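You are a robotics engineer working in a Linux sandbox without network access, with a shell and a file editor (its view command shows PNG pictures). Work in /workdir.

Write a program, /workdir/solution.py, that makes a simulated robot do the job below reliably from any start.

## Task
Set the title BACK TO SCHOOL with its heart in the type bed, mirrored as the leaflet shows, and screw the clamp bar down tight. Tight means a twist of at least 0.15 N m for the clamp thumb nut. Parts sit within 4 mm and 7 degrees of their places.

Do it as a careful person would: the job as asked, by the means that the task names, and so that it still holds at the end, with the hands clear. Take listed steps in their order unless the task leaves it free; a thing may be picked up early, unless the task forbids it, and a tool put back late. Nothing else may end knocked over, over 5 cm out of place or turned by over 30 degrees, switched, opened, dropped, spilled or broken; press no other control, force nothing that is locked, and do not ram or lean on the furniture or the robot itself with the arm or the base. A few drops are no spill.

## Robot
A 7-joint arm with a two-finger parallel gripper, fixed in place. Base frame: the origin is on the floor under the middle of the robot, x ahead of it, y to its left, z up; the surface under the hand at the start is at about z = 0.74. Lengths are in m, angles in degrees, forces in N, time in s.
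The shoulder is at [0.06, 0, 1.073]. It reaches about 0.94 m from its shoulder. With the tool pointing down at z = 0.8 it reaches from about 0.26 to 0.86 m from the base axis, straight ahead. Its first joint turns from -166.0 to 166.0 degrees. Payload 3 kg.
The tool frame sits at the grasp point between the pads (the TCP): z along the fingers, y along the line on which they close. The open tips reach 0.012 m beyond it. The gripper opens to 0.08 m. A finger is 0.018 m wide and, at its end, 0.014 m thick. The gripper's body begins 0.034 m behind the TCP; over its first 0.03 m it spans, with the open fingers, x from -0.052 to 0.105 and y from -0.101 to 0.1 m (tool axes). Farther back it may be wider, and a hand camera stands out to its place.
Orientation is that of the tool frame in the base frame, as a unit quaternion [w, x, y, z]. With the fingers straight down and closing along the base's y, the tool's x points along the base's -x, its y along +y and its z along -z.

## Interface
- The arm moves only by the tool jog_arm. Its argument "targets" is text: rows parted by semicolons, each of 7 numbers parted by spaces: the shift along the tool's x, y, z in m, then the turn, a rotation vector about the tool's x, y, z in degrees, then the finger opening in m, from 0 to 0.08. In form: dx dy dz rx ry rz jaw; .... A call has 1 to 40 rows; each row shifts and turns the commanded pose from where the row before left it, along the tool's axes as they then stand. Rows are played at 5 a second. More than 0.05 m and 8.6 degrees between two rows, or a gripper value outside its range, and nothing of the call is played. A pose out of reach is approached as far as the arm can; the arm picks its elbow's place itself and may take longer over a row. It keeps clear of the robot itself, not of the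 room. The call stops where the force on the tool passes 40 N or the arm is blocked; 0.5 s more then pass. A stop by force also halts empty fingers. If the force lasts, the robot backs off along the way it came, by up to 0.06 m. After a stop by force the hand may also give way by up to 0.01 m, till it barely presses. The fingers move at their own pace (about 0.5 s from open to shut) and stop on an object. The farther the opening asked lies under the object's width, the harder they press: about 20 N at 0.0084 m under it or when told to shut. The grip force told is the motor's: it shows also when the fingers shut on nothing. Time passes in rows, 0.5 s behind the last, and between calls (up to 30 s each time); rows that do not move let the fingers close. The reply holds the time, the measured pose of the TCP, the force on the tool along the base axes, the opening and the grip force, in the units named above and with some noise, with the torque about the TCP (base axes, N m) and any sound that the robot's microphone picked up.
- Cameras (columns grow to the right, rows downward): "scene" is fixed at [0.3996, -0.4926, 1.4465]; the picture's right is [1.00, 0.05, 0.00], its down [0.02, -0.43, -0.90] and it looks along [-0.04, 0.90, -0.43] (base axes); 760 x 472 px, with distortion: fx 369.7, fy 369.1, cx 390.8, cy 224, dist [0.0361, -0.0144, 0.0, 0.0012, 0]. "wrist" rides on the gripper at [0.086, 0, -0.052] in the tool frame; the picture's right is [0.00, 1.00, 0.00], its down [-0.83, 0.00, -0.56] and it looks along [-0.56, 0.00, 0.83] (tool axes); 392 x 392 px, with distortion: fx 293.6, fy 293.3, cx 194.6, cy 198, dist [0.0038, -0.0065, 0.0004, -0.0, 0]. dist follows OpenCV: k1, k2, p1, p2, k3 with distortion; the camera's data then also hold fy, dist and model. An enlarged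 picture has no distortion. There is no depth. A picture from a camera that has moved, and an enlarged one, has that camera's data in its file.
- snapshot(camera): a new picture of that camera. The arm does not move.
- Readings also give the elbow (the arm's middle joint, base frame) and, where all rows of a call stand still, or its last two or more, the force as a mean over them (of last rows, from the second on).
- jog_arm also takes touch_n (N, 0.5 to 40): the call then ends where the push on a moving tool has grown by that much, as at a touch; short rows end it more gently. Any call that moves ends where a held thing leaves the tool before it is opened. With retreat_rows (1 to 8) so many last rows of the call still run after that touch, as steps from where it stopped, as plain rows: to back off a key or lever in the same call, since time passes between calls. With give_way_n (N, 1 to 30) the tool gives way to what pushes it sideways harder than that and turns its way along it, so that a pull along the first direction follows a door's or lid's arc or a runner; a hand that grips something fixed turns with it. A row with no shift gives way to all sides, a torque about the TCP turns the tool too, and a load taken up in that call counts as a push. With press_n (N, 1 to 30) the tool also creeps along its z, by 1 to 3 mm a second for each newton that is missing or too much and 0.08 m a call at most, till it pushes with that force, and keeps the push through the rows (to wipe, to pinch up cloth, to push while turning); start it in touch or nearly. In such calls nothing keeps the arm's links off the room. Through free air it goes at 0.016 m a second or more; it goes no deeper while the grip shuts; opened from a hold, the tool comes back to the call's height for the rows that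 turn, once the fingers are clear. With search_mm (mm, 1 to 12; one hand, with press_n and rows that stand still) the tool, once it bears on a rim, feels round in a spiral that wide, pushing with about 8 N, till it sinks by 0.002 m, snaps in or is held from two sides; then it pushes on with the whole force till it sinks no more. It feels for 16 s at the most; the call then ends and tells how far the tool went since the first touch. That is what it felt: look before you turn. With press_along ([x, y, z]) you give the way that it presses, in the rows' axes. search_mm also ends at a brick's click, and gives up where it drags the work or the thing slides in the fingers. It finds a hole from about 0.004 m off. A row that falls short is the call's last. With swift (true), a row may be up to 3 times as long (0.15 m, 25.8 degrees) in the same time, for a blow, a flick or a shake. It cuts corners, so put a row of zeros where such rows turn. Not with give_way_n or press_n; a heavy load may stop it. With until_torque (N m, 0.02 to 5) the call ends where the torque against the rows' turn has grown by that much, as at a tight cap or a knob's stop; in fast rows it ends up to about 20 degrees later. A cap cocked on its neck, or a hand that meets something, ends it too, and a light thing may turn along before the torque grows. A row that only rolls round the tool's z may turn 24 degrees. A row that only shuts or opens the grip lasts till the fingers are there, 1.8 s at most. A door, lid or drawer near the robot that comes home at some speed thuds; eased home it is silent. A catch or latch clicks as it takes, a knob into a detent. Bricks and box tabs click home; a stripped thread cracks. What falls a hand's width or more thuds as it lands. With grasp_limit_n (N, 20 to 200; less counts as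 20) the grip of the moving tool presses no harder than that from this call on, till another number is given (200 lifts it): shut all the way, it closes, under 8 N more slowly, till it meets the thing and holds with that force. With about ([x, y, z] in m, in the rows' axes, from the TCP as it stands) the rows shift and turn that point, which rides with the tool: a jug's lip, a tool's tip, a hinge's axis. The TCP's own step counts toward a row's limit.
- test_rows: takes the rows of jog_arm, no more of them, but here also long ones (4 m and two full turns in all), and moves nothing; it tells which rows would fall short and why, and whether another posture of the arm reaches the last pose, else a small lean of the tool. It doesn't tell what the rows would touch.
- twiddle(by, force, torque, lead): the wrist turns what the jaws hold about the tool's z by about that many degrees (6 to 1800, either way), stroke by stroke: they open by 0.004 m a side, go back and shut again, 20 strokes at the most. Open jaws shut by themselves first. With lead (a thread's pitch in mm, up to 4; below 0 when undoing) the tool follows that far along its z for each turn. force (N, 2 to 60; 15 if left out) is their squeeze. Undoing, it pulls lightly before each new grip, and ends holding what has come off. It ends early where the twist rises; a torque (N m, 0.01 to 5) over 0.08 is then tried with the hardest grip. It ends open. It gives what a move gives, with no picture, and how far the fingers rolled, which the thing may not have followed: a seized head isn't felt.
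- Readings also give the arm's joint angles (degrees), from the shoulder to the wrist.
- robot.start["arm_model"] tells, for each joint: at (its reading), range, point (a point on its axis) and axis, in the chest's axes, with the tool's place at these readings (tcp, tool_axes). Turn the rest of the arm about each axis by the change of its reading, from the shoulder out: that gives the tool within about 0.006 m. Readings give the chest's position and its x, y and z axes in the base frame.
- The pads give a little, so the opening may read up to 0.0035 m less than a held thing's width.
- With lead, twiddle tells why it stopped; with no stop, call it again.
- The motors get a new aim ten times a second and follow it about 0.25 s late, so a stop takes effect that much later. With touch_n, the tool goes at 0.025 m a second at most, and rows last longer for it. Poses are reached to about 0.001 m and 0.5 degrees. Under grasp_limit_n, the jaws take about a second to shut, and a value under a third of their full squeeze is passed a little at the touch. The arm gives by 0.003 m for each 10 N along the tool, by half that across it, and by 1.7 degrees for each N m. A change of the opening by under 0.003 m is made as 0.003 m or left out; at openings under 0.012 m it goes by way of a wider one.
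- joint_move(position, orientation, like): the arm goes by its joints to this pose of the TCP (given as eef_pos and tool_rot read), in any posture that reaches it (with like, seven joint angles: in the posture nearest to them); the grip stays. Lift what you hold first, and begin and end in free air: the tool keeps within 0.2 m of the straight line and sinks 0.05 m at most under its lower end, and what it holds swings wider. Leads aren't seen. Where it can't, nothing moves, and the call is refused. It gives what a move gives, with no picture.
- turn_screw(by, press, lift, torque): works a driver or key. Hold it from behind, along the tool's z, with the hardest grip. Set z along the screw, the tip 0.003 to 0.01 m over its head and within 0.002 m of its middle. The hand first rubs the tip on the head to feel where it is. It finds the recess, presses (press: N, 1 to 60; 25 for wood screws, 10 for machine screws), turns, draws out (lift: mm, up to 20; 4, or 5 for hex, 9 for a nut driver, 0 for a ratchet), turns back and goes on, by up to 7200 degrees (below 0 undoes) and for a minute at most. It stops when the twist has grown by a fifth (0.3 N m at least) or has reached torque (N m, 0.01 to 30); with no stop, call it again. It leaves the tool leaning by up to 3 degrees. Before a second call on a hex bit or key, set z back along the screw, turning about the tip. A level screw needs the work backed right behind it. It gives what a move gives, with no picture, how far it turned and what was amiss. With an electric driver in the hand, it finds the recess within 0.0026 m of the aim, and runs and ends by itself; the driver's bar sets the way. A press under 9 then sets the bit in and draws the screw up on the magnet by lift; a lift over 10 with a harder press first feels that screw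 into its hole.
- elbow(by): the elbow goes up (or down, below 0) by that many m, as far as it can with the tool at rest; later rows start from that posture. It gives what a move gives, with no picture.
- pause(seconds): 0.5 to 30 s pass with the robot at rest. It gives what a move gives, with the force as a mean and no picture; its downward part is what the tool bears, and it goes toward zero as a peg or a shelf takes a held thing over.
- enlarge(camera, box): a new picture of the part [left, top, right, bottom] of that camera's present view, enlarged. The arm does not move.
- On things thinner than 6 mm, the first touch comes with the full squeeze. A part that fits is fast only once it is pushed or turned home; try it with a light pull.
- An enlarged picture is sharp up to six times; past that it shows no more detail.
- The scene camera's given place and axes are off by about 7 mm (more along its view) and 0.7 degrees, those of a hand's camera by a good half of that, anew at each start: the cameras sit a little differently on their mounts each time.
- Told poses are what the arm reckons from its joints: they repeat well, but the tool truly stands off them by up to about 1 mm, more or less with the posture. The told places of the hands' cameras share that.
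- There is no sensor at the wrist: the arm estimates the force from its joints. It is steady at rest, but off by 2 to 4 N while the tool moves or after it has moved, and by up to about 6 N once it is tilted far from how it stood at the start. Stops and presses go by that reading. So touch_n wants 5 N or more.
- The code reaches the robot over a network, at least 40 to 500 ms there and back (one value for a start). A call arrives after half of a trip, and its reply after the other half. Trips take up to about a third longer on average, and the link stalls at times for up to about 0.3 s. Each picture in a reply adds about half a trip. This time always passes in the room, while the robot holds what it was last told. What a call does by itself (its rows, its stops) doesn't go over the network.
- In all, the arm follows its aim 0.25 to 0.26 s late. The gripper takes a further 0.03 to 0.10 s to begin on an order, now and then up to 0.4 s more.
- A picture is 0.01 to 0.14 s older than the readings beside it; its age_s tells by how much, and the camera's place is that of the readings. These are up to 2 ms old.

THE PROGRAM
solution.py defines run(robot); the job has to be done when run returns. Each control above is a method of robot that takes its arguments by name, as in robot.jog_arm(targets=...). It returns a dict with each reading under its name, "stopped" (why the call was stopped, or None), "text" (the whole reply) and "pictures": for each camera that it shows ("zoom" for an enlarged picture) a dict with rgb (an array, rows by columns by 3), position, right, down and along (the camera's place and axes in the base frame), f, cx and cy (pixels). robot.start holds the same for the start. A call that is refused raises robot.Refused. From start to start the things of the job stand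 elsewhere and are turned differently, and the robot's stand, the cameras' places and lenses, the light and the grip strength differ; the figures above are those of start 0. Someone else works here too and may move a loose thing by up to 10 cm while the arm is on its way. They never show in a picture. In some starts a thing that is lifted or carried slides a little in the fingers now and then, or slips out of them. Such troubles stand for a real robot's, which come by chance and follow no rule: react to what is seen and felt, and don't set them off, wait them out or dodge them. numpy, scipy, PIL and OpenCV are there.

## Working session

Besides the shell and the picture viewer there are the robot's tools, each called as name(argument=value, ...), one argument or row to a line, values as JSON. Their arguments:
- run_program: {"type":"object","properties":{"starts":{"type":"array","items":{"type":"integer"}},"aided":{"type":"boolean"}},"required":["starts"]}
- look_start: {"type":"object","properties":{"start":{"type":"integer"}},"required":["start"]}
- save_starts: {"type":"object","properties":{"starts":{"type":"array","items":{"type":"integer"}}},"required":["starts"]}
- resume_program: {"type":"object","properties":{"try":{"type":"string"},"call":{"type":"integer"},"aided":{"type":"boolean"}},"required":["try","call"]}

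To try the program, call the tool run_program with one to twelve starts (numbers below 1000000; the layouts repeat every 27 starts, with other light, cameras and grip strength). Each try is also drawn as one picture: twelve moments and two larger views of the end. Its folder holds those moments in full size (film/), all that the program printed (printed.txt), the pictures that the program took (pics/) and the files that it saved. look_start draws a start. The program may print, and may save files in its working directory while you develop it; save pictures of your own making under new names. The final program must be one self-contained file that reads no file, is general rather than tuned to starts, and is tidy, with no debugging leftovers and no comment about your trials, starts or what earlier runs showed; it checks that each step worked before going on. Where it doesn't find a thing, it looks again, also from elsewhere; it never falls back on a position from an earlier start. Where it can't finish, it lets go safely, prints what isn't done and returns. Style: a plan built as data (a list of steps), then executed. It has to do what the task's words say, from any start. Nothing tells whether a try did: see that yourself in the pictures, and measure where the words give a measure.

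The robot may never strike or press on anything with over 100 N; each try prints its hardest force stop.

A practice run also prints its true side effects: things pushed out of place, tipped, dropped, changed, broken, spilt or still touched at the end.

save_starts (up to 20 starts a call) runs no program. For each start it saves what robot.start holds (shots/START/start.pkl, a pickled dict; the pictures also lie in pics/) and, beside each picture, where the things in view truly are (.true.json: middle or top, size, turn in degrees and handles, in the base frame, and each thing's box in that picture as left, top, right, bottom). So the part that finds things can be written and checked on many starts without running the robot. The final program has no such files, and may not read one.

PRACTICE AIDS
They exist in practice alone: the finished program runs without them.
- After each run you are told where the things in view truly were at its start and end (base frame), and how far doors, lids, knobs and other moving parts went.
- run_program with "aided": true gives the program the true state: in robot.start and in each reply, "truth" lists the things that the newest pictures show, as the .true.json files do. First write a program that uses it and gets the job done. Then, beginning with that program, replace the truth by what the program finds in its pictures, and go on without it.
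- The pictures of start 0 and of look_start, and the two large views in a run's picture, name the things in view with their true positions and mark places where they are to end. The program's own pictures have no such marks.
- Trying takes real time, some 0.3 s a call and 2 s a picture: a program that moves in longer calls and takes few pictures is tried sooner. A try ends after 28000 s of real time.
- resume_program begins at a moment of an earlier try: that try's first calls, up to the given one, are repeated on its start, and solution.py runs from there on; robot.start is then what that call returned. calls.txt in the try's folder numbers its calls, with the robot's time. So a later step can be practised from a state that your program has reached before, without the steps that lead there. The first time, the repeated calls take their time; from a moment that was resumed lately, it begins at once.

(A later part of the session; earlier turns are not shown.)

run_program(
  starts=[109,111,113,115,116,117,119,126,128,129,130,134],
  aided=true,
)

```text
start 109: the program ran to its end; ended at 1139 s after 600 calls; force stops 0; side effects: none; picture: runs/024_start109/film.png
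truly, at the start (base frame, m): steel type bed middle [0.442, 0.513, 0.761], turned -45.0 degrees; letter b type block middle [0.414, 0.776, 0.758], turned 74.0 degrees; letter a type block middle [0.383, 0.363, 0.752], turned -63.0 degrees; letter c type block middle [0.484, 0.692, 0.758], turned -92.0 degrees; letter k type block middle [0.346, 0.649, 0.758], turned -111.0 degrees; heart type block middle [0.357, 0.291, 0.752], turned -61.0 degrees; letter t type block middle [0.674, 0.175, 0.749], turned 143.0 degrees; letter o type block middle [0.267, 0.714, 0.758], turned -166.0 degrees; letter s type block middle [0.63, 0.422, 0.758], turned -54.0 degrees; letter c type block middle [0.276, 0.462, 0.752], turned -166.0 degrees; letter h type block middle [0.767, 0.357, 0.758], turned -119.0 degrees; letter o type block middle [0.258, 0.602, 0.758], turned -32.0 degrees; letter o type block middle [0.653, 0.347, 0.758], turned 10.0 degrees; letter l type block middle [0.639, 0.573, 0.758], turned -3.0 degrees; black clamp bar middle [0.509, 0.58, 0.759], turned -45.0 degrees; clamp thumb nut middle [0.538, 0.606, 0.751], turned -24.0 degrees
truly, at the end (base frame, m): steel type bed middle [0.442, 0.512, 0.761], turned -45.0 degrees; letter b type block middle [0.499, 0.485, 0.769], turned -45.0 degrees; letter a type block middle [0.486, 0.498, 0.769], turned -45.0 degrees; letter c type block middle [0.448, 0.475, 0.769], turned -45.0 degrees; letter k type block middle [0.459, 0.525, 0.769], turned -45.0 degrees; heart type block middle [0.445, 0.539, 0.769], turned -45.0 degrees; letter t type block middle [0.431, 0.553, 0.769], turned -45.0 degrees; letter o type block middle [0.421, 0.503, 0.769], turned -45.0 degrees; letter s type block middle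 [0.46, 0.464, 0.769], turned -45.0 degrees; letter c type block middle [0.472, 0.511, 0.769], turned -45.0 degrees; letter h type block middle [0.435, 0.489, 0.769], turned -45.0 degrees; letter o type block middle [0.417, 0.567, 0.769], turned -45.0 degrees; letter o type block middle [0.408, 0.516, 0.769], turned 135.0 degrees; letter l type block middle [0.394, 0.53, 0.769], turned -45.0 degrees; black clamp bar middle [0.442, 0.512, 0.769], turned 135.0 degrees; clamp thumb nut middle [0.516, 0.437, 0.772], turned 51.0 degrees
The title is set and clamped.

start 111: the program ran to its end; ended at 708 s after 484 calls; force stops 0; side effects: none; picture: runs/024_start111/film.png
truly, at the start (base frame, m): steel type bed middle [0.401, 0.417, 0.758], turned 47.0 degrees; letter b type block middle [0.488, 0.546, 0.758], turned 62.0 degrees; letter a type block middle [0.764, 0.371, 0.758], turned 140.0 degrees; letter c type block middle [0.547, 0.512, 0.758], turned -108.0 degrees; letter k type block middle [0.279, 0.577, 0.758], turned 132.0 degrees; heart type block middle [0.585, 0.243, 0.755], turned -83.0 degrees; letter t type block middle [0.74, 0.176, 0.752], turned 142.0 degrees; letter o type block middle [0.385, 0.543, 0.758], turned 80.0 degrees; letter s type block middle [0.732, 0.511, 0.758], turned -165.0 degrees; letter c type block middle [0.276, 0.464, 0.752], turned -36.0 degrees; letter h type block middle [0.776, 0.222, 0.755], turned 82.0 degrees; letter o type block middle [0.21, 0.643, 0.758], turned 95.0 degrees; letter o type block middle [0.538, 0.411, 0.758], turned -53.0 degrees; letter l type block middle [0.407, 0.622, 0.758], turned 70.0 degrees; black clamp bar middle [0.562, 0.582, 0.752], turned -33.0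 degrees; clamp thumb nut middle [0.643, 0.608, 0.751], turned -131.0 degrees
truly, at the end (base frame, m): steel type bed middle [0.401, 0.417, 0.758], turned 48.0 degrees; letter b type block middle [0.426, 0.475, 0.768], turned 48.0 degrees; letter a type block middle [0.413, 0.462, 0.767], turned 48.0 degrees; letter c type block middle [0.4, 0.448, 0.767], turned 48.0 degrees; letter k type block middle [0.388, 0.434, 0.766], turned 48.0 degrees; heart type block middle [0.374, 0.419, 0.765], turned 48.0 degrees; letter t type block middle [0.361, 0.404, 0.765], turned 48.0 degrees; letter o type block middle [0.346, 0.389, 0.764], turned 48.0 degrees; letter s type block middle [0.448, 0.437, 0.767], turned 48.0 degrees; letter c type block middle [0.437, 0.425, 0.767], turned 48.0 degrees; letter h type block middle [0.425, 0.412, 0.766], turned 48.0 degrees; letter o type block middle [0.399, 0.383, 0.765], turned 48.0 degrees; letter o type block middle [0.412, 0.397, 0.766], turned -133.0 degrees; letter l type block middle [0.385, 0.369, 0.765], turned 47.0 degrees; black clamp bar middle [0.4, 0.417, 0.767], turned -133.0 degrees; clamp thumb nut middle [0.643, 0.608, 0.751], turned -131.0 degrees
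set C in the long pocket: the fingers did not shut on the C
lay the clamp bar on: the bar does not sit on its studs
lay the clamp bar on: the fingers did not shut on the bar
lay the clamp bar on: the fingers did not shut on the bar
lay the clamp bar on: the fingers did not shut on the bar
lay the clamp bar on: the fingers did not shut on the bar
lay the clamp bar on: the fingers did not shut on the bar
Not done: lay the clamp bar on; start the right nut; tighten the right nut; start the left nut; tighten the left nut; inspect the work

start 113: the program ran to its end; ended at 886 s after 503 calls; force stops 0; side effects: none; picture: runs/024_start113/film.png
truly, at the start (base frame, m): steel type bed middle [0.326, 0.404, 0.758], turned -135.0 degrees; letter b type block middle [0.402, 0.771, 0.758], turned -12.0 degrees; letter a type block middle [0.434, 0.355, 0.758], turned -157.0 degrees; letter c type block middle [0.503, 0.44, 0.758], turned 137.0 degrees; letter k type block middle [0.202, 0.611, 0.758], turned -50.0 degrees; heart type block middle [0.533, 0.285, 0.758], turned -150.0 degrees; letter t type block middle [0.72, 0.208, 0.749], turned 121.0 degrees; letter o type block middle [0.332, 0.559, 0.758], turned 175.0 degrees; letter s type block middle [0.554, 0.544, 0.758], turned 150.0 degrees; letter c type block middle [0.224, 0.484, 0.752], turned 82.0 degrees; letter h type block middle [0.504, 0.12, 0.752], turned 28.0 degrees; letter o type block middle [0.123, 0.631, 0.754], turned 155.0 degrees; letter o type block middle [0.658, 0.162, 0.756], turned -105.0 degrees; letter l type block middle [0.366, 0.735, 0.758], turned 98.0 degrees; black clamp bar middle [0.482, 0.537, 0.759], turned -45.0 degrees; clamp thumb nut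 middle [0.476, 0.613, 0.751], turned -62.0 degrees
truly, at the end (base frame, m): steel type bed middle [0.326, 0.404, 0.758], turned -135.0 degrees; letter b type block middle [0.298, 0.347, 0.764], turned -135.0 degrees; letter a type block middle [0.312, 0.36, 0.765], turned -135.0 degrees; letter c type block middle [0.289, 0.397, 0.765], turned -135.0 degrees; letter k type block middle [0.338, 0.386, 0.766], turned -135.0 degrees; heart type block middle [0.353, 0.4, 0.766], turned -135.0 degrees; letter t type block middle [0.367, 0.415, 0.767], turned -136.0 degrees; letter o type block middle [0.382, 0.429, 0.767], turned -134.0 degrees; letter s type block middle [0.277, 0.386, 0.765], turned -135.0 degrees; letter c type block middle [0.325, 0.373, 0.765], turned -135.0 degrees; letter h type block middle [0.303, 0.411, 0.765], turned -135.0 degrees; letter o type block middle [0.317, 0.424, 0.766], turned -135.0 degrees; letter o type block middle [0.33, 0.438, 0.767], turned 45.0 degrees; letter l type block middle [0.344, 0.451, 0.767], turned -136.0 degrees; black clamp bar middle [0.326, 0.403, 0.767], turned -135.0 degrees; clamp thumb nut middle [0.476, 0.613, 0.751], turned -62.0 degrees
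set T in the long pocket: the arm was stopped (stopped in row 7: the held thing left the tool; the commanded pose is now the measured one)
lay the clamp bar on: the bar does not sit on its studs
lay the clamp bar on: there is no room or reach to take the bar
lay the clamp bar on: there is no room or reach to take the bar
lay the clamp bar on: there is no room or reach to take the bar
lay the clamp bar on: there is no room or reach to take the bar
lay the clamp bar on: there is no room or reach to take the bar
Not done: lay the clamp bar on; start the right nut; tighten the right nut; start the left nut; tighten the left nut; inspect the work

start 115: the program ran to its end; ended at 1273 s after 649 calls; force stops 0; side effects: none; picture: runs/024_start115/film.png
truly, at the start (base frame, m): steel type bed middle [0.477, 0.477, 0.761], turned -45.0 degrees; letter b type block middle [0.554, 0.602, 0.758], turned -176.0 degrees; letter a type block middle [0.684, 0.217, 0.758], turned -50.0 degrees; letter c type block middle [0.65, 0.534, 0.758], turned 58.0 degrees; letter k type block middle [0.329, 0.595, 0.758], turned -7.0 degrees; heart type block middle [0.718, 0.278, 0.758], turned -12.0 degrees; letter t type block middle [0.556, 0.304, 0.758], turned -48.0 degrees; letter o type block middle [0.24, 0.584, 0.754], turned -103.0 degrees; letter s type block middle [0.677, 0.565, 0.758], turned 97.0 degrees; letter c type block middle [0.209, 0.646, 0.758], turned -1.0 degrees; letter h type block middle [0.801, 0.225, 0.75], turned 159.0 degrees; letter o type block middle [0.229, 0.459, 0.752], turned 159.0 degrees; letter o type block middle [0.752, 0.329, 0.758], turned -31.0 degrees; letter l type block middle [0.533, 0.709, 0.758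], turned 146.0 degrees; black clamp bar middle [0.544, 0.544, 0.759], turned -45.0 degrees; clamp thumb nut middle [0.436, 0.709, 0.751], turned 73.0 degrees
truly, at the end (base frame, m): steel type bed middle [0.477, 0.476, 0.761], turned -45.0 degrees; letter b type block middle [0.534, 0.449, 0.769], turned -45.0 degrees; letter a type block middle [0.521, 0.462, 0.769], turned -45.0 degrees; letter c type block middle [0.508, 0.476, 0.769], turned -45.0 degrees; letter k type block middle [0.495, 0.489, 0.769], turned -45.0 degrees; heart type block middle [0.48, 0.503, 0.769], turned -45.0 degrees; letter t type block middle [0.466, 0.517, 0.769], turned -46.0 degrees; letter o type block middle [0.456, 0.467, 0.769], turned 135.0 degrees; letter s type block middle [0.496, 0.428, 0.769], turned -45.0 degrees; letter c type block middle [0.484, 0.44, 0.769], turned -45.0 degrees; letter h type block middle [0.47, 0.453, 0.769], turned -45.0 degrees; letter o type block middle [0.452, 0.532, 0.769], turned 135.0 degrees; letter o type block middle [0.443, 0.481, 0.769], turned -45.0 degrees; letter l type block middle [0.43, 0.494, 0.769], turned -46.0 degrees; black clamp bar middle [0.477, 0.476, 0.769], turned 135.0 degrees; clamp thumb nut middle [0.402, 0.551, 0.772], turned 12.0 degrees
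The title is set and clamped.

start 116: the program ran to its end; ended at 1091 s after 582 calls; force stops 0; side effects: none; picture: runs/024_start116/film.png
truly, at the start (base frame, m): steel type bed middle [0.513, 0.442, 0.761], turned -45.0 degrees; letter b type block middle [0.387, 0.631, 0.758], turned -45.0 degrees; letter a type block middle [0.827, 0.272, 0.758], turned 110.0 degrees; letter c type block middle [0.539, 0.624, 0.758], turned 7.0 degrees; letter k type block middle [0.359, 0.67, 0.758], turned -125.0 degrees; heart type block middle [0.616, 0.293, 0.758], turned -63.0 degrees; letter t type block middle [0.81, 0.223, 0.758], turned 64.0 degrees; letter o type block middle [0.269, 0.585, 0.758], turned 134.0 degrees; letter s type block middle [0.732, 0.442, 0.758], turned -110.0 degrees; letter c type block middle [0.231, 0.383, 0.752], turned 166.0 degrees; letter h type block middle [0.578, 0.151, 0.752], turned 103.0 degrees; letter o type block middle [0.359, 0.407, 0.752], turned -50.0 degrees; letter o type block middle [0.757, 0.168, 0.758], turned -46.0 degrees; letter l type block middle [0.665, 0.513, 0.758], turned 113.0 degrees; black clamp bar middle [0.58, 0.509, 0.759], turned -45.0 degrees; clamp thumb nut middle [0.684, 0.561, 0.751], turned 25.0 degrees
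truly, at the end (base frame, m): steel type bed middle [0.512, 0.441, 0.761], turned -45.0 degrees; letter b type block middle [0.57, 0.414, 0.769], turned -45.0 degrees; letter a type block middle [0.557, 0.427, 0.769], turned -45.0 degrees; letter c type block middle [0.543, 0.441, 0.769], turned -45.0 degrees; letter k type block middle [0.53, 0.454, 0.769], turned -45.0 degrees; heart type block middle [0.516, 0.468, 0.769], turned -45.0 degrees; letter t type block middle [0.502, 0.482, 0.769], turned -45.0 degrees; letter o type block middle [0.493, 0.432, 0.769], turned -45.0 degrees; letter s type block middle [0.531, 0.393, 0.769], turned -45.0 degrees; letter c type block middle [0.52, 0.405, 0.769], turned -45.0 degrees; letter h type block middle [0.506, 0.418, 0.769], turned -45.0 degrees; letter o type block middle [0.488, 0.496, 0.769], turned -45.0 degrees; letter o type block middle [0.479, 0.446, 0.769], turned -45.0 degrees; letter l type block middle [0.466, 0.459, 0.769], turned -47.0 degrees; black clamp bar middle [0.512, 0.441, 0.769], turned 135.0 degrees; clamp thumb nut middle [0.438, 0.516, 0.772], turned -69.0 degrees
The title is set and clamped.

start 117: the program ran to its end; ended at 1112 s after 588 calls; force stops 0; side effects: none; picture: runs/024_start117/film.png
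truly, at the start (base frame, m): steel type bed middle [0.558, 0.418, 0.761], turned -35.0 degrees; letter b type block middle [0.588, 0.576, 0.758], turned -150.0 degrees; letter a type block middle [0.434, 0.285, 0.752], turned -152.0 degrees; letter c type block middle [0.795, 0.404, 0.758], turned 20.0 degrees; letter k type block middle [0.366, 0.544, 0.758], turned 26.0 degrees; heart type block middle [0.743, 0.342, 0.758], turned 148.0 degrees; letter t type block middle [0.723, 0.156, 0.758], turned 97.0 degrees; letter o type block middle [0.238, 0.501, 0.752], turned -169.0 degrees; letter s type block middle [0.624, 0.502, 0.758], turned -14.0 degrees; letter c type block middle [0.339, 0.378, 0.752], turned -172.0 degrees; letter h type block middle [0.791, 0.187, 0.758], turned 169.0 degrees; letter o type block middle [0.319, 0.631, 0.758], turned 69.0 degrees; letter o type block middle [0.588, 0.122, 0.752], turned 104.0 degrees; letter l type block middle [0.553, 0.665, 0.758], turned -142.0 degrees; black clamp bar middle [0.673, 0.549, 0.752], turned -44.0 degrees; clamp thumb nut middle [0.511, 0.607, 0.751], turned 0.0 degrees
truly, at the end (base frame, m): steel type bed middle [0.558, 0.418, 0.761], turned -34.0 degrees; letter b type block middle [0.619, 0.401, 0.769], turned -34.0 degrees; letter a type block middle [0.604, 0.412, 0.769], turned -34.0 degrees; letter c type block middle [0.572, 0.383, 0.769], turned -34.0 degrees; letter k type block middle [0.573, 0.433, 0.769], turned -34.0 degrees; heart type block middle [0.556, 0.445, 0.769], turned -34.0 degrees; letter t type block middle [0.54, 0.456, 0.769], turned -34.0 degrees; letter o type block middle [0.524, 0.415, 0.769], turned 146.0 degrees; letter s type block middle [0.585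, 0.374, 0.769], turned -34.0 degrees; letter c type block middle [0.588, 0.423, 0.769], turned -34.0 degrees; letter h type block middle [0.556, 0.394, 0.769], turned -34.0 degrees; letter o type block middle [0.54, 0.405, 0.769], turned 146.0 degrees; letter o type block middle [0.523, 0.467, 0.769], turned 146.0 degrees; letter l type block middle [0.508, 0.426, 0.769], turned -35.0 degrees; black clamp bar middle [0.558, 0.417, 0.769], turned -34.0 degrees; clamp thumb nut middle [0.47, 0.477, 0.772], turned -55.0 degrees
The title is set and clamped.

start 119: the program ran to its end; ended at 842 s after 503 calls; force stops 0; side effects: none; picture: runs/024_start119/film.png
truly, at the start (base frame, m): steel type bed middle [0.538, 0.441, 0.761], turned -42.0 degrees; letter b type block middle [0.583, 0.609, 0.758], turned -158.0 degrees; letter a type block middle [0.766, 0.097, 0.752], turned -43.0 degrees; letter c type block middle [0.665, 0.354, 0.758], turned -45.0 degrees; letter k type block middle [0.321, 0.581, 0.758], turned -80.0 degrees; heart type block middle [0.607, 0.274, 0.758], turned -54.0 degrees; letter t type block middle [0.391, 0.308, 0.752], turned -2.0 degrees; letter o type block middle [0.298, 0.53, 0.755], turned 168.0 degrees; letter s type block middle [0.689, 0.435, 0.758], turned -16.0 degrees; letter c type block middle [0.254, 0.586, 0.756], turned 90.0 degrees; letter h type block middle [0.704, 0.274, 0.758], turned -173.0 degrees; letter o type block middle [0.373, 0.627, 0.758], turned -42.0 degrees; letter o type block middle [0.826, 0.243, 0.758], turned -108.0 degrees; letter l type block middle [0.551, 0.644, 0.758], turned -179.0 degrees; black clamp bar middle [0.747, 0.498, 0.752], turned 149.0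 degrees; clamp thumb nut middle [0.578, 0.543, 0.751], turned 160.0 degrees
truly, at the end (base frame, m): steel type bed middle [0.538, 0.44, 0.761], turned -42.0 degrees; letter b type block middle [0.597, 0.416, 0.769], turned -42.0 degrees; letter a type block middle [0.583, 0.429, 0.769], turned -42.0 degrees; letter c type block middle [0.569, 0.442, 0.769], turned -42.0 degrees; letter k type block middle [0.555, 0.454, 0.769], turned -42.0 degrees; heart type block middle [0.54, 0.468, 0.769], turned -42.0 degrees; letter t type block middle [0.525, 0.481, 0.769], turned -42.0 degrees; letter o type block middle [0.519, 0.43, 0.769], turned 138.0 degrees; letter s type block middle [0.559, 0.393, 0.769], turned -42.0 degrees; letter c type block middle [0.547, 0.405, 0.769], turned -42.0 degrees; letter h type block middle [0.533, 0.417, 0.769], turned -42.0 degrees; letter o type block middle [0.51, 0.495, 0.769], turned -42.0 degrees; letter o type block middle [0.504, 0.443, 0.769], turned 138.0 degrees; letter l type block middle [0.49, 0.456, 0.769], turned -44.0 degrees; black clamp bar middle [0.716, 0.338, 0.752], turned -147.0 degrees; clamp thumb nut middle [0.578, 0.543, 0.751], turned 160.0 degrees
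set B in the long pocket: the arm was stopped (stopped in row 5: the held thing left the tool; the commanded pose is now the measured one)
lay the clamp bar on: there is no free spot for the bar
empty the hand: there is no free spot for the bar
lay the clamp bar on: the fingers did not shut on the bar
lay the clamp bar on: the fingers did not shut on the bar
lay the clamp bar on: the fingers did not shut on the bar
lay the clamp bar on: the fingers did not shut on the bar
lay the clamp bar on: the fingers did not shut on the bar
Not done: lay the clamp bar on; start the right nut; tighten the right nut; start the left nut; tighten the left nut; inspect the work

start 126: the program ran to its end; ended at 1440 s after 825 calls; force stops 0; side effects: none; picture: runs/024_start126/film.png
truly, at the start (base frame, m): steel type bed middle [0.451, 0.424, 0.759], turned -96.0 degrees; letter b type block middle [0.402, 0.68, 0.758], turned -133.0 degrees; letter a type block middle [0.785, 0.237, 0.756], turned -75.0 degrees; letter c type block middle [0.56, 0.56, 0.758], turned 139.0 degrees; letter k type block middle [0.238, 0.614, 0.758], turned -30.0 degrees; heart type block middle [0.39, 0.241, 0.752], turned -162.0 degrees; letter t type block middle [0.692, 0.189, 0.758], turned -42.0 degrees; letter o type block middle [0.25, 0.555, 0.752], turned 156.0 degrees; letter s type block middle [0.682, 0.474, 0.758], turned -29.0 degrees; letter c type block middle [0.307, 0.658, 0.758], turned 70.0 degrees; letter h type block middle [0.682, 0.298, 0.758], turned 77.0 degrees; letter o type block middle [0.213, 0.423, 0.752], turned 90.0 degrees; letter o type block middle [0.75, 0.379, 0.758], turned -1.0 degrees; letter l type block middle [0.389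, 0.629, 0.758], turned -45.0 degrees; black clamp bar middle [0.465, 0.736, 0.752], turned -61.0 degrees; clamp thumb nut middle [0.583, 0.652, 0.751], turned -33.0 degrees
truly, at the end (base frame, m): steel type bed middle [0.451, 0.424, 0.759], turned -96.0 degrees; letter b type block middle [0.466, 0.362, 0.766], turned -96.0 degrees; letter a type block middle [0.468, 0.38, 0.767], turned -96.0 degrees; letter c type block middle [0.47, 0.399, 0.767], turned -96.0 degrees; letter k type block middle [0.471, 0.418, 0.767], turned -96.0 degrees; heart type block middle [0.473, 0.438, 0.768], turned -96.0 degrees; letter t type block middle [0.475, 0.458, 0.768], turned -96.0 degrees; letter o type block middle [0.25, 0.555, 0.752], turned 156.0 degrees; letter s type block middle [0.425, 0.379, 0.766], turned -96.0 degrees; letter c type block middle [0.426, 0.395, 0.766], turned -96.0 degrees; letter h type block middle [0.683, 0.292, 0.758], turned 78.0 degrees; letter o type block middle [0.477, 0.478, 0.769], turned 84.0 degrees; letter o type block middle [0.75, 0.379, 0.758], turned -1.0 degrees; letter l type block middle [0.389, 0.629, 0.758], turned -45.0 degrees; black clamp bar middle [0.465, 0.736, 0.752], turned -61.0 degrees; clamp thumb nut middle [0.583, 0.652, 0.751], turned -33.0 degrees
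set H in the short pocket: the arm was stopped (stopped in row 3: the held thing left the tool; the commanded pose is now the measured one)
set H in the short pocket: the H could not be brought into the hand
set H in the short pocket: the arm was stopped (stopped in row 6: the held thing left the tool; the commanded pose is now the measured one)
set H in the short pocket: the H could not be brought into the hand
set H in the short pocket: the H could not be brought into the hand
set H in the short pocket: the arm was stopped (stopped in row 6: the held thing left the tool; the commanded pose is now the measured one)
Not done: set H in the short pocket; set O in the short pocket; set O in the short pocket; set L in the short pocket; proofread the title; lay the clamp bar on; start the right nut; tighten the right nut; start the left nut; tighten the left nut; inspect the work

start 128: the program ran to its end; ended at 1205 s after 623 calls; force stops 0; side effects: none; picture: runs/024_start128/film.png
truly, at the start (base frame, m): steel type bed middle [0.442, 0.442, 0.761], turned -45.0 degrees; letter b type block middle [0.537, 0.602, 0.758], turned -163.0 degrees; letter a type block middle [0.378, 0.291, 0.752], turned 78.0 degrees; letter c type block middle [0.66, 0.341, 0.758], turned 128.0 degrees; letter k type block middle [0.21, 0.583, 0.758], turned -174.0 degrees; heart type block middle [0.483, 0.089, 0.752], turned 159.0 degrees; letter t type block middle [0.661, 0.106, 0.755], turned -147.0 degrees; letter o type block middle [0.26, 0.374, 0.752], turned -79.0 degrees; letter s type block middle [0.732, 0.411, 0.758], turned -121.0 degrees; letter c type block middle [0.332, 0.424, 0.749], turned 87.0 degrees; letter h type block middle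 [0.747, 0.231, 0.758], turned 152.0 degrees; letter o type block middle [0.289, 0.586, 0.758], turned 47.0 degrees; letter o type block middle [0.496, 0.234, 0.752], turned -103.0 degrees; letter l type block middle [0.612, 0.565, 0.758], turned 133.0 degrees; black clamp bar middle [0.509, 0.509, 0.759], turned -45.0 degrees; clamp thumb nut middle [0.447, 0.731, 0.751], turned -125.0 degrees
truly, at the end (base frame, m): steel type bed middle [0.442, 0.442, 0.761], turned -45.0 degrees; letter b type block middle [0.5, 0.415, 0.769], turned -45.0 degrees; letter a type block middle [0.487, 0.428, 0.769], turned -45.0 degrees; letter c type block middle [0.449, 0.406, 0.769], turned -45.0 degrees; letter k type block middle [0.46, 0.454, 0.769], turned -45.0 degrees; heart type block middle [0.446, 0.469, 0.769], turned -45.0 degrees; letter t type block middle [0.432, 0.483, 0.769], turned -45.0 degrees; letter o type block middle [0.417, 0.497, 0.769], turned 135.0 degrees; letter s type block middle [0.461, 0.394, 0.769], turned -45.0 degrees; letter c type block middle [0.473, 0.441, 0.769], turned -45.0 degrees; letter h type block middle [0.436, 0.419, 0.769], turned -45.0 degrees; letter o type block middle [0.422, 0.433, 0.769], turned -45.0 degrees; letter o type block middle [0.408, 0.446, 0.769], turned 136.0 degrees; letter l type block middle [0.395, 0.46, 0.769], turned -45.0 degrees; black clamp bar middle [0.442, 0.442, 0.769], turned 135.0 degrees; clamp thumb nut middle [0.367, 0.517, 0.772], turned 133.0 degrees
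The title is set and clamped.

start 129: the program ran to its end; ended at 1085 s after 602 calls; force stops 0; side effects: none; picture: runs/024_start129/film.png
truly, at the start (base frame, m): steel type bed middle [0.341, 0.43, 0.759], turned -39.0 degrees; letter b type block middle [0.459, 0.499, 0.758], turned 25.0 degrees; letter a type block middle [0.473, 0.115, 0.752], turned -127.0 degrees; letter c type block middle [0.578, 0.508, 0.758], turned -140.0 degrees; letter k type block middle [0.25, 0.581, 0.758], turned 117.0 degrees; heart type block middle [0.532, 0.228, 0.755], turned 171.0 degrees; letter t type block middle [0.689, 0.25, 0.758], turned -176.0 degrees; letter o type block middle [0.169, 0.495, 0.752], turned -63.0 degrees; letter s type block middle [0.558, 0.588, 0.758], turned -37.0 degrees; letter c type block middle [0.198, 0.444, 0.752], turned 137.0 degrees; letter h type block middle [0.519, 0.406, 0.758], turned -151.0 degrees; letter o type block middle [0.267, 0.669, 0.758], turned 158.0 degrees; letter o type block middle [0.627, 0.285, 0.758], turned -78.0 degrees; letter l type block middle [0.42, 0.658, 0.758], turned 141.0 degrees; black clamp bar middle [0.624, 0.407, 0.752], turned 134.0 degrees; clamp thumb nut middle [0.349, 0.624, 0.751], turned 125.0 degrees
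truly, at the end (base frame, m): steel type bed middle [0.341, 0.431, 0.759], turned -40.0 degrees; letter b type block middle [0.399, 0.407, 0.769], turned -40.0 degrees; letter a type block middle [0.385, 0.419, 0.769], turned -40.0 degrees; letter c type block middle [0.35, 0.395, 0.765], turned -41.0 degrees; letter k type block middle [0.356, 0.443, 0.769], turned -40.0 degrees; heart type block middle [0.341, 0.457, 0.768], turned -40.0 degrees; letter t type block middle [0.325, 0.47, 0.768], turned -40.0 degrees; letter o type block middle [0.31, 0.483, 0.768], turned -40.0 degrees; letter s type block middle [0.362, 0.384, 0.765], turned -41.0 degrees; letter c type block middle [0.37, 0.431, 0.769], turned -40.0 degrees; letter h type block middle [0.336, 0.407, 0.765], turned -41.0 degrees; letter o type block middle [0.321, 0.42, 0.765], turned 139.0 degrees; letter o type block middle [0.306, 0.432, 0.765], turned -40.0 degrees; letter l type block middle [0.292, 0.444, 0.765], turned -40.0 degrees; black clamp bar middle [0.34, 0.429, 0.767], turned -41.0 degrees; clamp thumb nut middle [0.421, 0.361, 0.771], turned -174.0 degrees
inspect the work: out of place: B, A, C, K, heart, T, O, S, C, H, O, O, L, bar, nut, nut
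inspect the work: out of place: B, A, C, K, heart, S, C, H, O, O, L, bar, nut, nut
inspect the work: out of place: B, A, C, K, heart, T, O, S, C, H, O, O, L, bar, nut, nut
inspect the work: out of place: B, A, C, K, heart, T, O, S, C, H, O, O, L, bar, nut, nut
inspect the work: out of place: B, A, C, K, heart, T, O, S, C, H, O, O, L, nut, nut
inspect the work: out of place: B, A, C, K, heart, T, O, S, C, H, O, O, L, bar, nut, nut
Not done: inspect the work

start 130: the program ran to its end; ended at 1212 s after 615 calls; force stops 1, the hardest at 40 N; side effects: none; picture: runs/024_start130/film.png
truly, at the start (base frame, m): steel type bed middle [0.625, -0.1, 0.761], turned -90.0 degrees; letter b type block middle [0.824, 0.054, 0.758], turned 8.0 degrees; letter a type block middle [0.605, -0.315, 0.758], turned 123.0 degrees; letter c type block middle [0.689, -0.264, 0.758], turned -117.0 degrees; letter k type block middle [0.487, -0.005, 0.752], turned -71.0 degrees; heart type block middle [0.506, -0.148, 0.752], turned 134.0 degrees; letter t type block middle [0.576, -0.411, 0.758], turned -153.0 degrees; letter o type block middle [0.442, 0.088, 0.752], turned -164.0 degrees; letter s type block middle [0.717, -0.307, 0.758], turned 3.0 degrees; letter c type block middle [0.604, 0.158, 0.758], turned -47.0 degrees; letter h type block middle [0.529, -0.268, 0.75], turned -171.0 degrees; letter o type block middle [0.507, 0.151, 0.752], turned -31.0 degrees; letter o type block middle [0.637, -0.535, 0.752], turned -152.0 degrees; letter l type block middle [0.81, -0.103, 0.758], turned -116.0 degrees; black clamp bar middle [0.753, -0.106, 0.752], turned -82.0 degrees; clamp thumb nut middle [0.727, 0.056, 0.751], turned -171.0 degrees
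truly, at the end (base frame, m): steel type bed middle [0.624, -0.101, 0.761], turned -91.0 degrees; letter b type block middle [0.645, -0.161, 0.769], turned -91.0 degrees; letter a type block middle [0.645, -0.142, 0.769], turned -91.0 degrees; letter c type block middle [0.645, -0.123, 0.769], turned -91.0 degrees; letter k type block middle [0.645, -0.105, 0.769], turned -91.0 degrees; heart type block middle [0.645, -0.084, 0.769], turned -91.0 degrees; letter t type block middle [0.646, -0.064, 0.769], turned -91.0 degrees; letter o type block middle [0.646, -0.044, 0.769], turned -91.0 degrees; letter s type block middle [0.603, -0.148, 0.769], turned -91.0 degrees; letter c type block middle [0.603, -0.131, 0.769], turned -91.0 degrees; letter h type block middle [0.603, -0.112, 0.769], turned -91.0 degrees; letter o type block middle [0.603, -0.093, 0.769], turned -91.0 degrees; letter o type block middle [0.603, -0.074, 0.769], turned 89.0 degrees; letter l type block middle [0.603, -0.056, 0.769], turned -92.0 degrees; black clamp bar middle [0.625, -0.101, 0.769], turned 89.0 degrees; clamp thumb nut middle [0.625, 0.005, 0.772], turned 134.0 degrees
The title is set and clamped.

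start 134: the program ran to its end; ended at 1077 s after 585 calls; force stops 0; side effects: none; picture: runs/024_start134/film.png
truly, at the start (base frame, m): steel type bed middle [0.442, 0.513, 0.761], turned -45.0 degrees; letter b type block middle [0.473, 0.687, 0.758], turned -25.0 degrees; letter a type block middle [0.458, 0.331, 0.752], turned 100.0 degrees; letter c type block middle [0.588, 0.48, 0.758], turned -160.0 degrees; letter k type block middle [0.282, 0.538, 0.75], turned -115.0 degrees; heart type block middle [0.363, 0.39, 0.752], turned -36.0 degrees; letter t type block middle [0.697, 0.436, 0.758], turned -49.0 degrees; letter o type block middle [0.177, 0.449, 0.752], turned -83.0 degrees; letter s type block middle [0.631, 0.387, 0.758], turned -45.0 degrees; letter c type block middle [0.25, 0.586, 0.756], turned -34.0 degrees; letter h type block middle [0.724, 0.235, 0.752], turned -28.0 degrees; letter o type block middle [0.276, 0.643, 0.758], turned -114.0 degrees; letter o type block middle [0.644, 0.198, 0.757], turned -33.0 degrees; letter l type block middle [0.457, 0.774, 0.758], turned 173.0 degrees; black clamp bar middle [0.672, 0.528, 0.752], turned -47.0 degrees; clamp thumb nut middle [0.613, 0.534, 0.751], turned -110.0 degrees
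truly, at the end (base frame, m): steel type bed middle [0.442, 0.512, 0.761], turned -45.0 degrees; letter b type block middle [0.499, 0.485, 0.769], turned -45.0 degrees; letter a type block middle [0.486, 0.498, 0.769], turned -45.0 degrees; letter c type block middle [0.473, 0.511, 0.769], turned -45.0 degrees; letter k type block middle [0.46, 0.524, 0.769], turned -45.0 degrees; heart type block middle [0.445, 0.539, 0.769], turned -45.0 degrees; letter t type block middle [0.431, 0.553, 0.769], turned -45.0 degrees; letter o type block middle [0.422, 0.503, 0.769], turned 135.0 degrees; letter s type block middle [0.461, 0.464, 0.769], turned -45.0 degrees; letter c type block middle [0.448, 0.475, 0.769], turned -45.0 degrees; letter h type block middle [0.436, 0.489, 0.769], turned -45.0 degrees; letter o type block middle [0.416, 0.568, 0.769], turned -45.0 degrees; letter o type block middle [0.408, 0.516, 0.769], turned 135.0 degrees; letter l type block middle [0.395, 0.529, 0.769], turned -45.0 degrees; black clamp bar middle [0.442, 0.512, 0.769], turned 135.0 degrees; clamp thumb nut middle [0.367, 0.587, 0.772], turned -142.0 degrees
lay the clamp bar on: the fingers met something on their way in
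The title is set and clamped.
```

```bash
cd /workdir && wc -l src/* && ls runs | tail -20
```

```text
   32 src/00_head.py
   69 src/10_parts.py
  131 src/20_geometry.py
  170 src/30_vision.py
  209 src/40_shapes.py
  198 src/45_finding.py
  176 src/50_arm.py
  188 src/55_bench.py
  239 src/60_looking.py
  231 src/70_handling.py
  211 src/80_job.py
   54 src/90_plan.py
 1908 total
018_start2
019_start2
020_start2
021_start0
021_start17
021_start24
022_start0
023_start17
024_start109
024_start111
024_start113
024_start115
024_start116
024_start117
024_start119
024_start126
024_start128
024_start129
024_start130
024_start134
```

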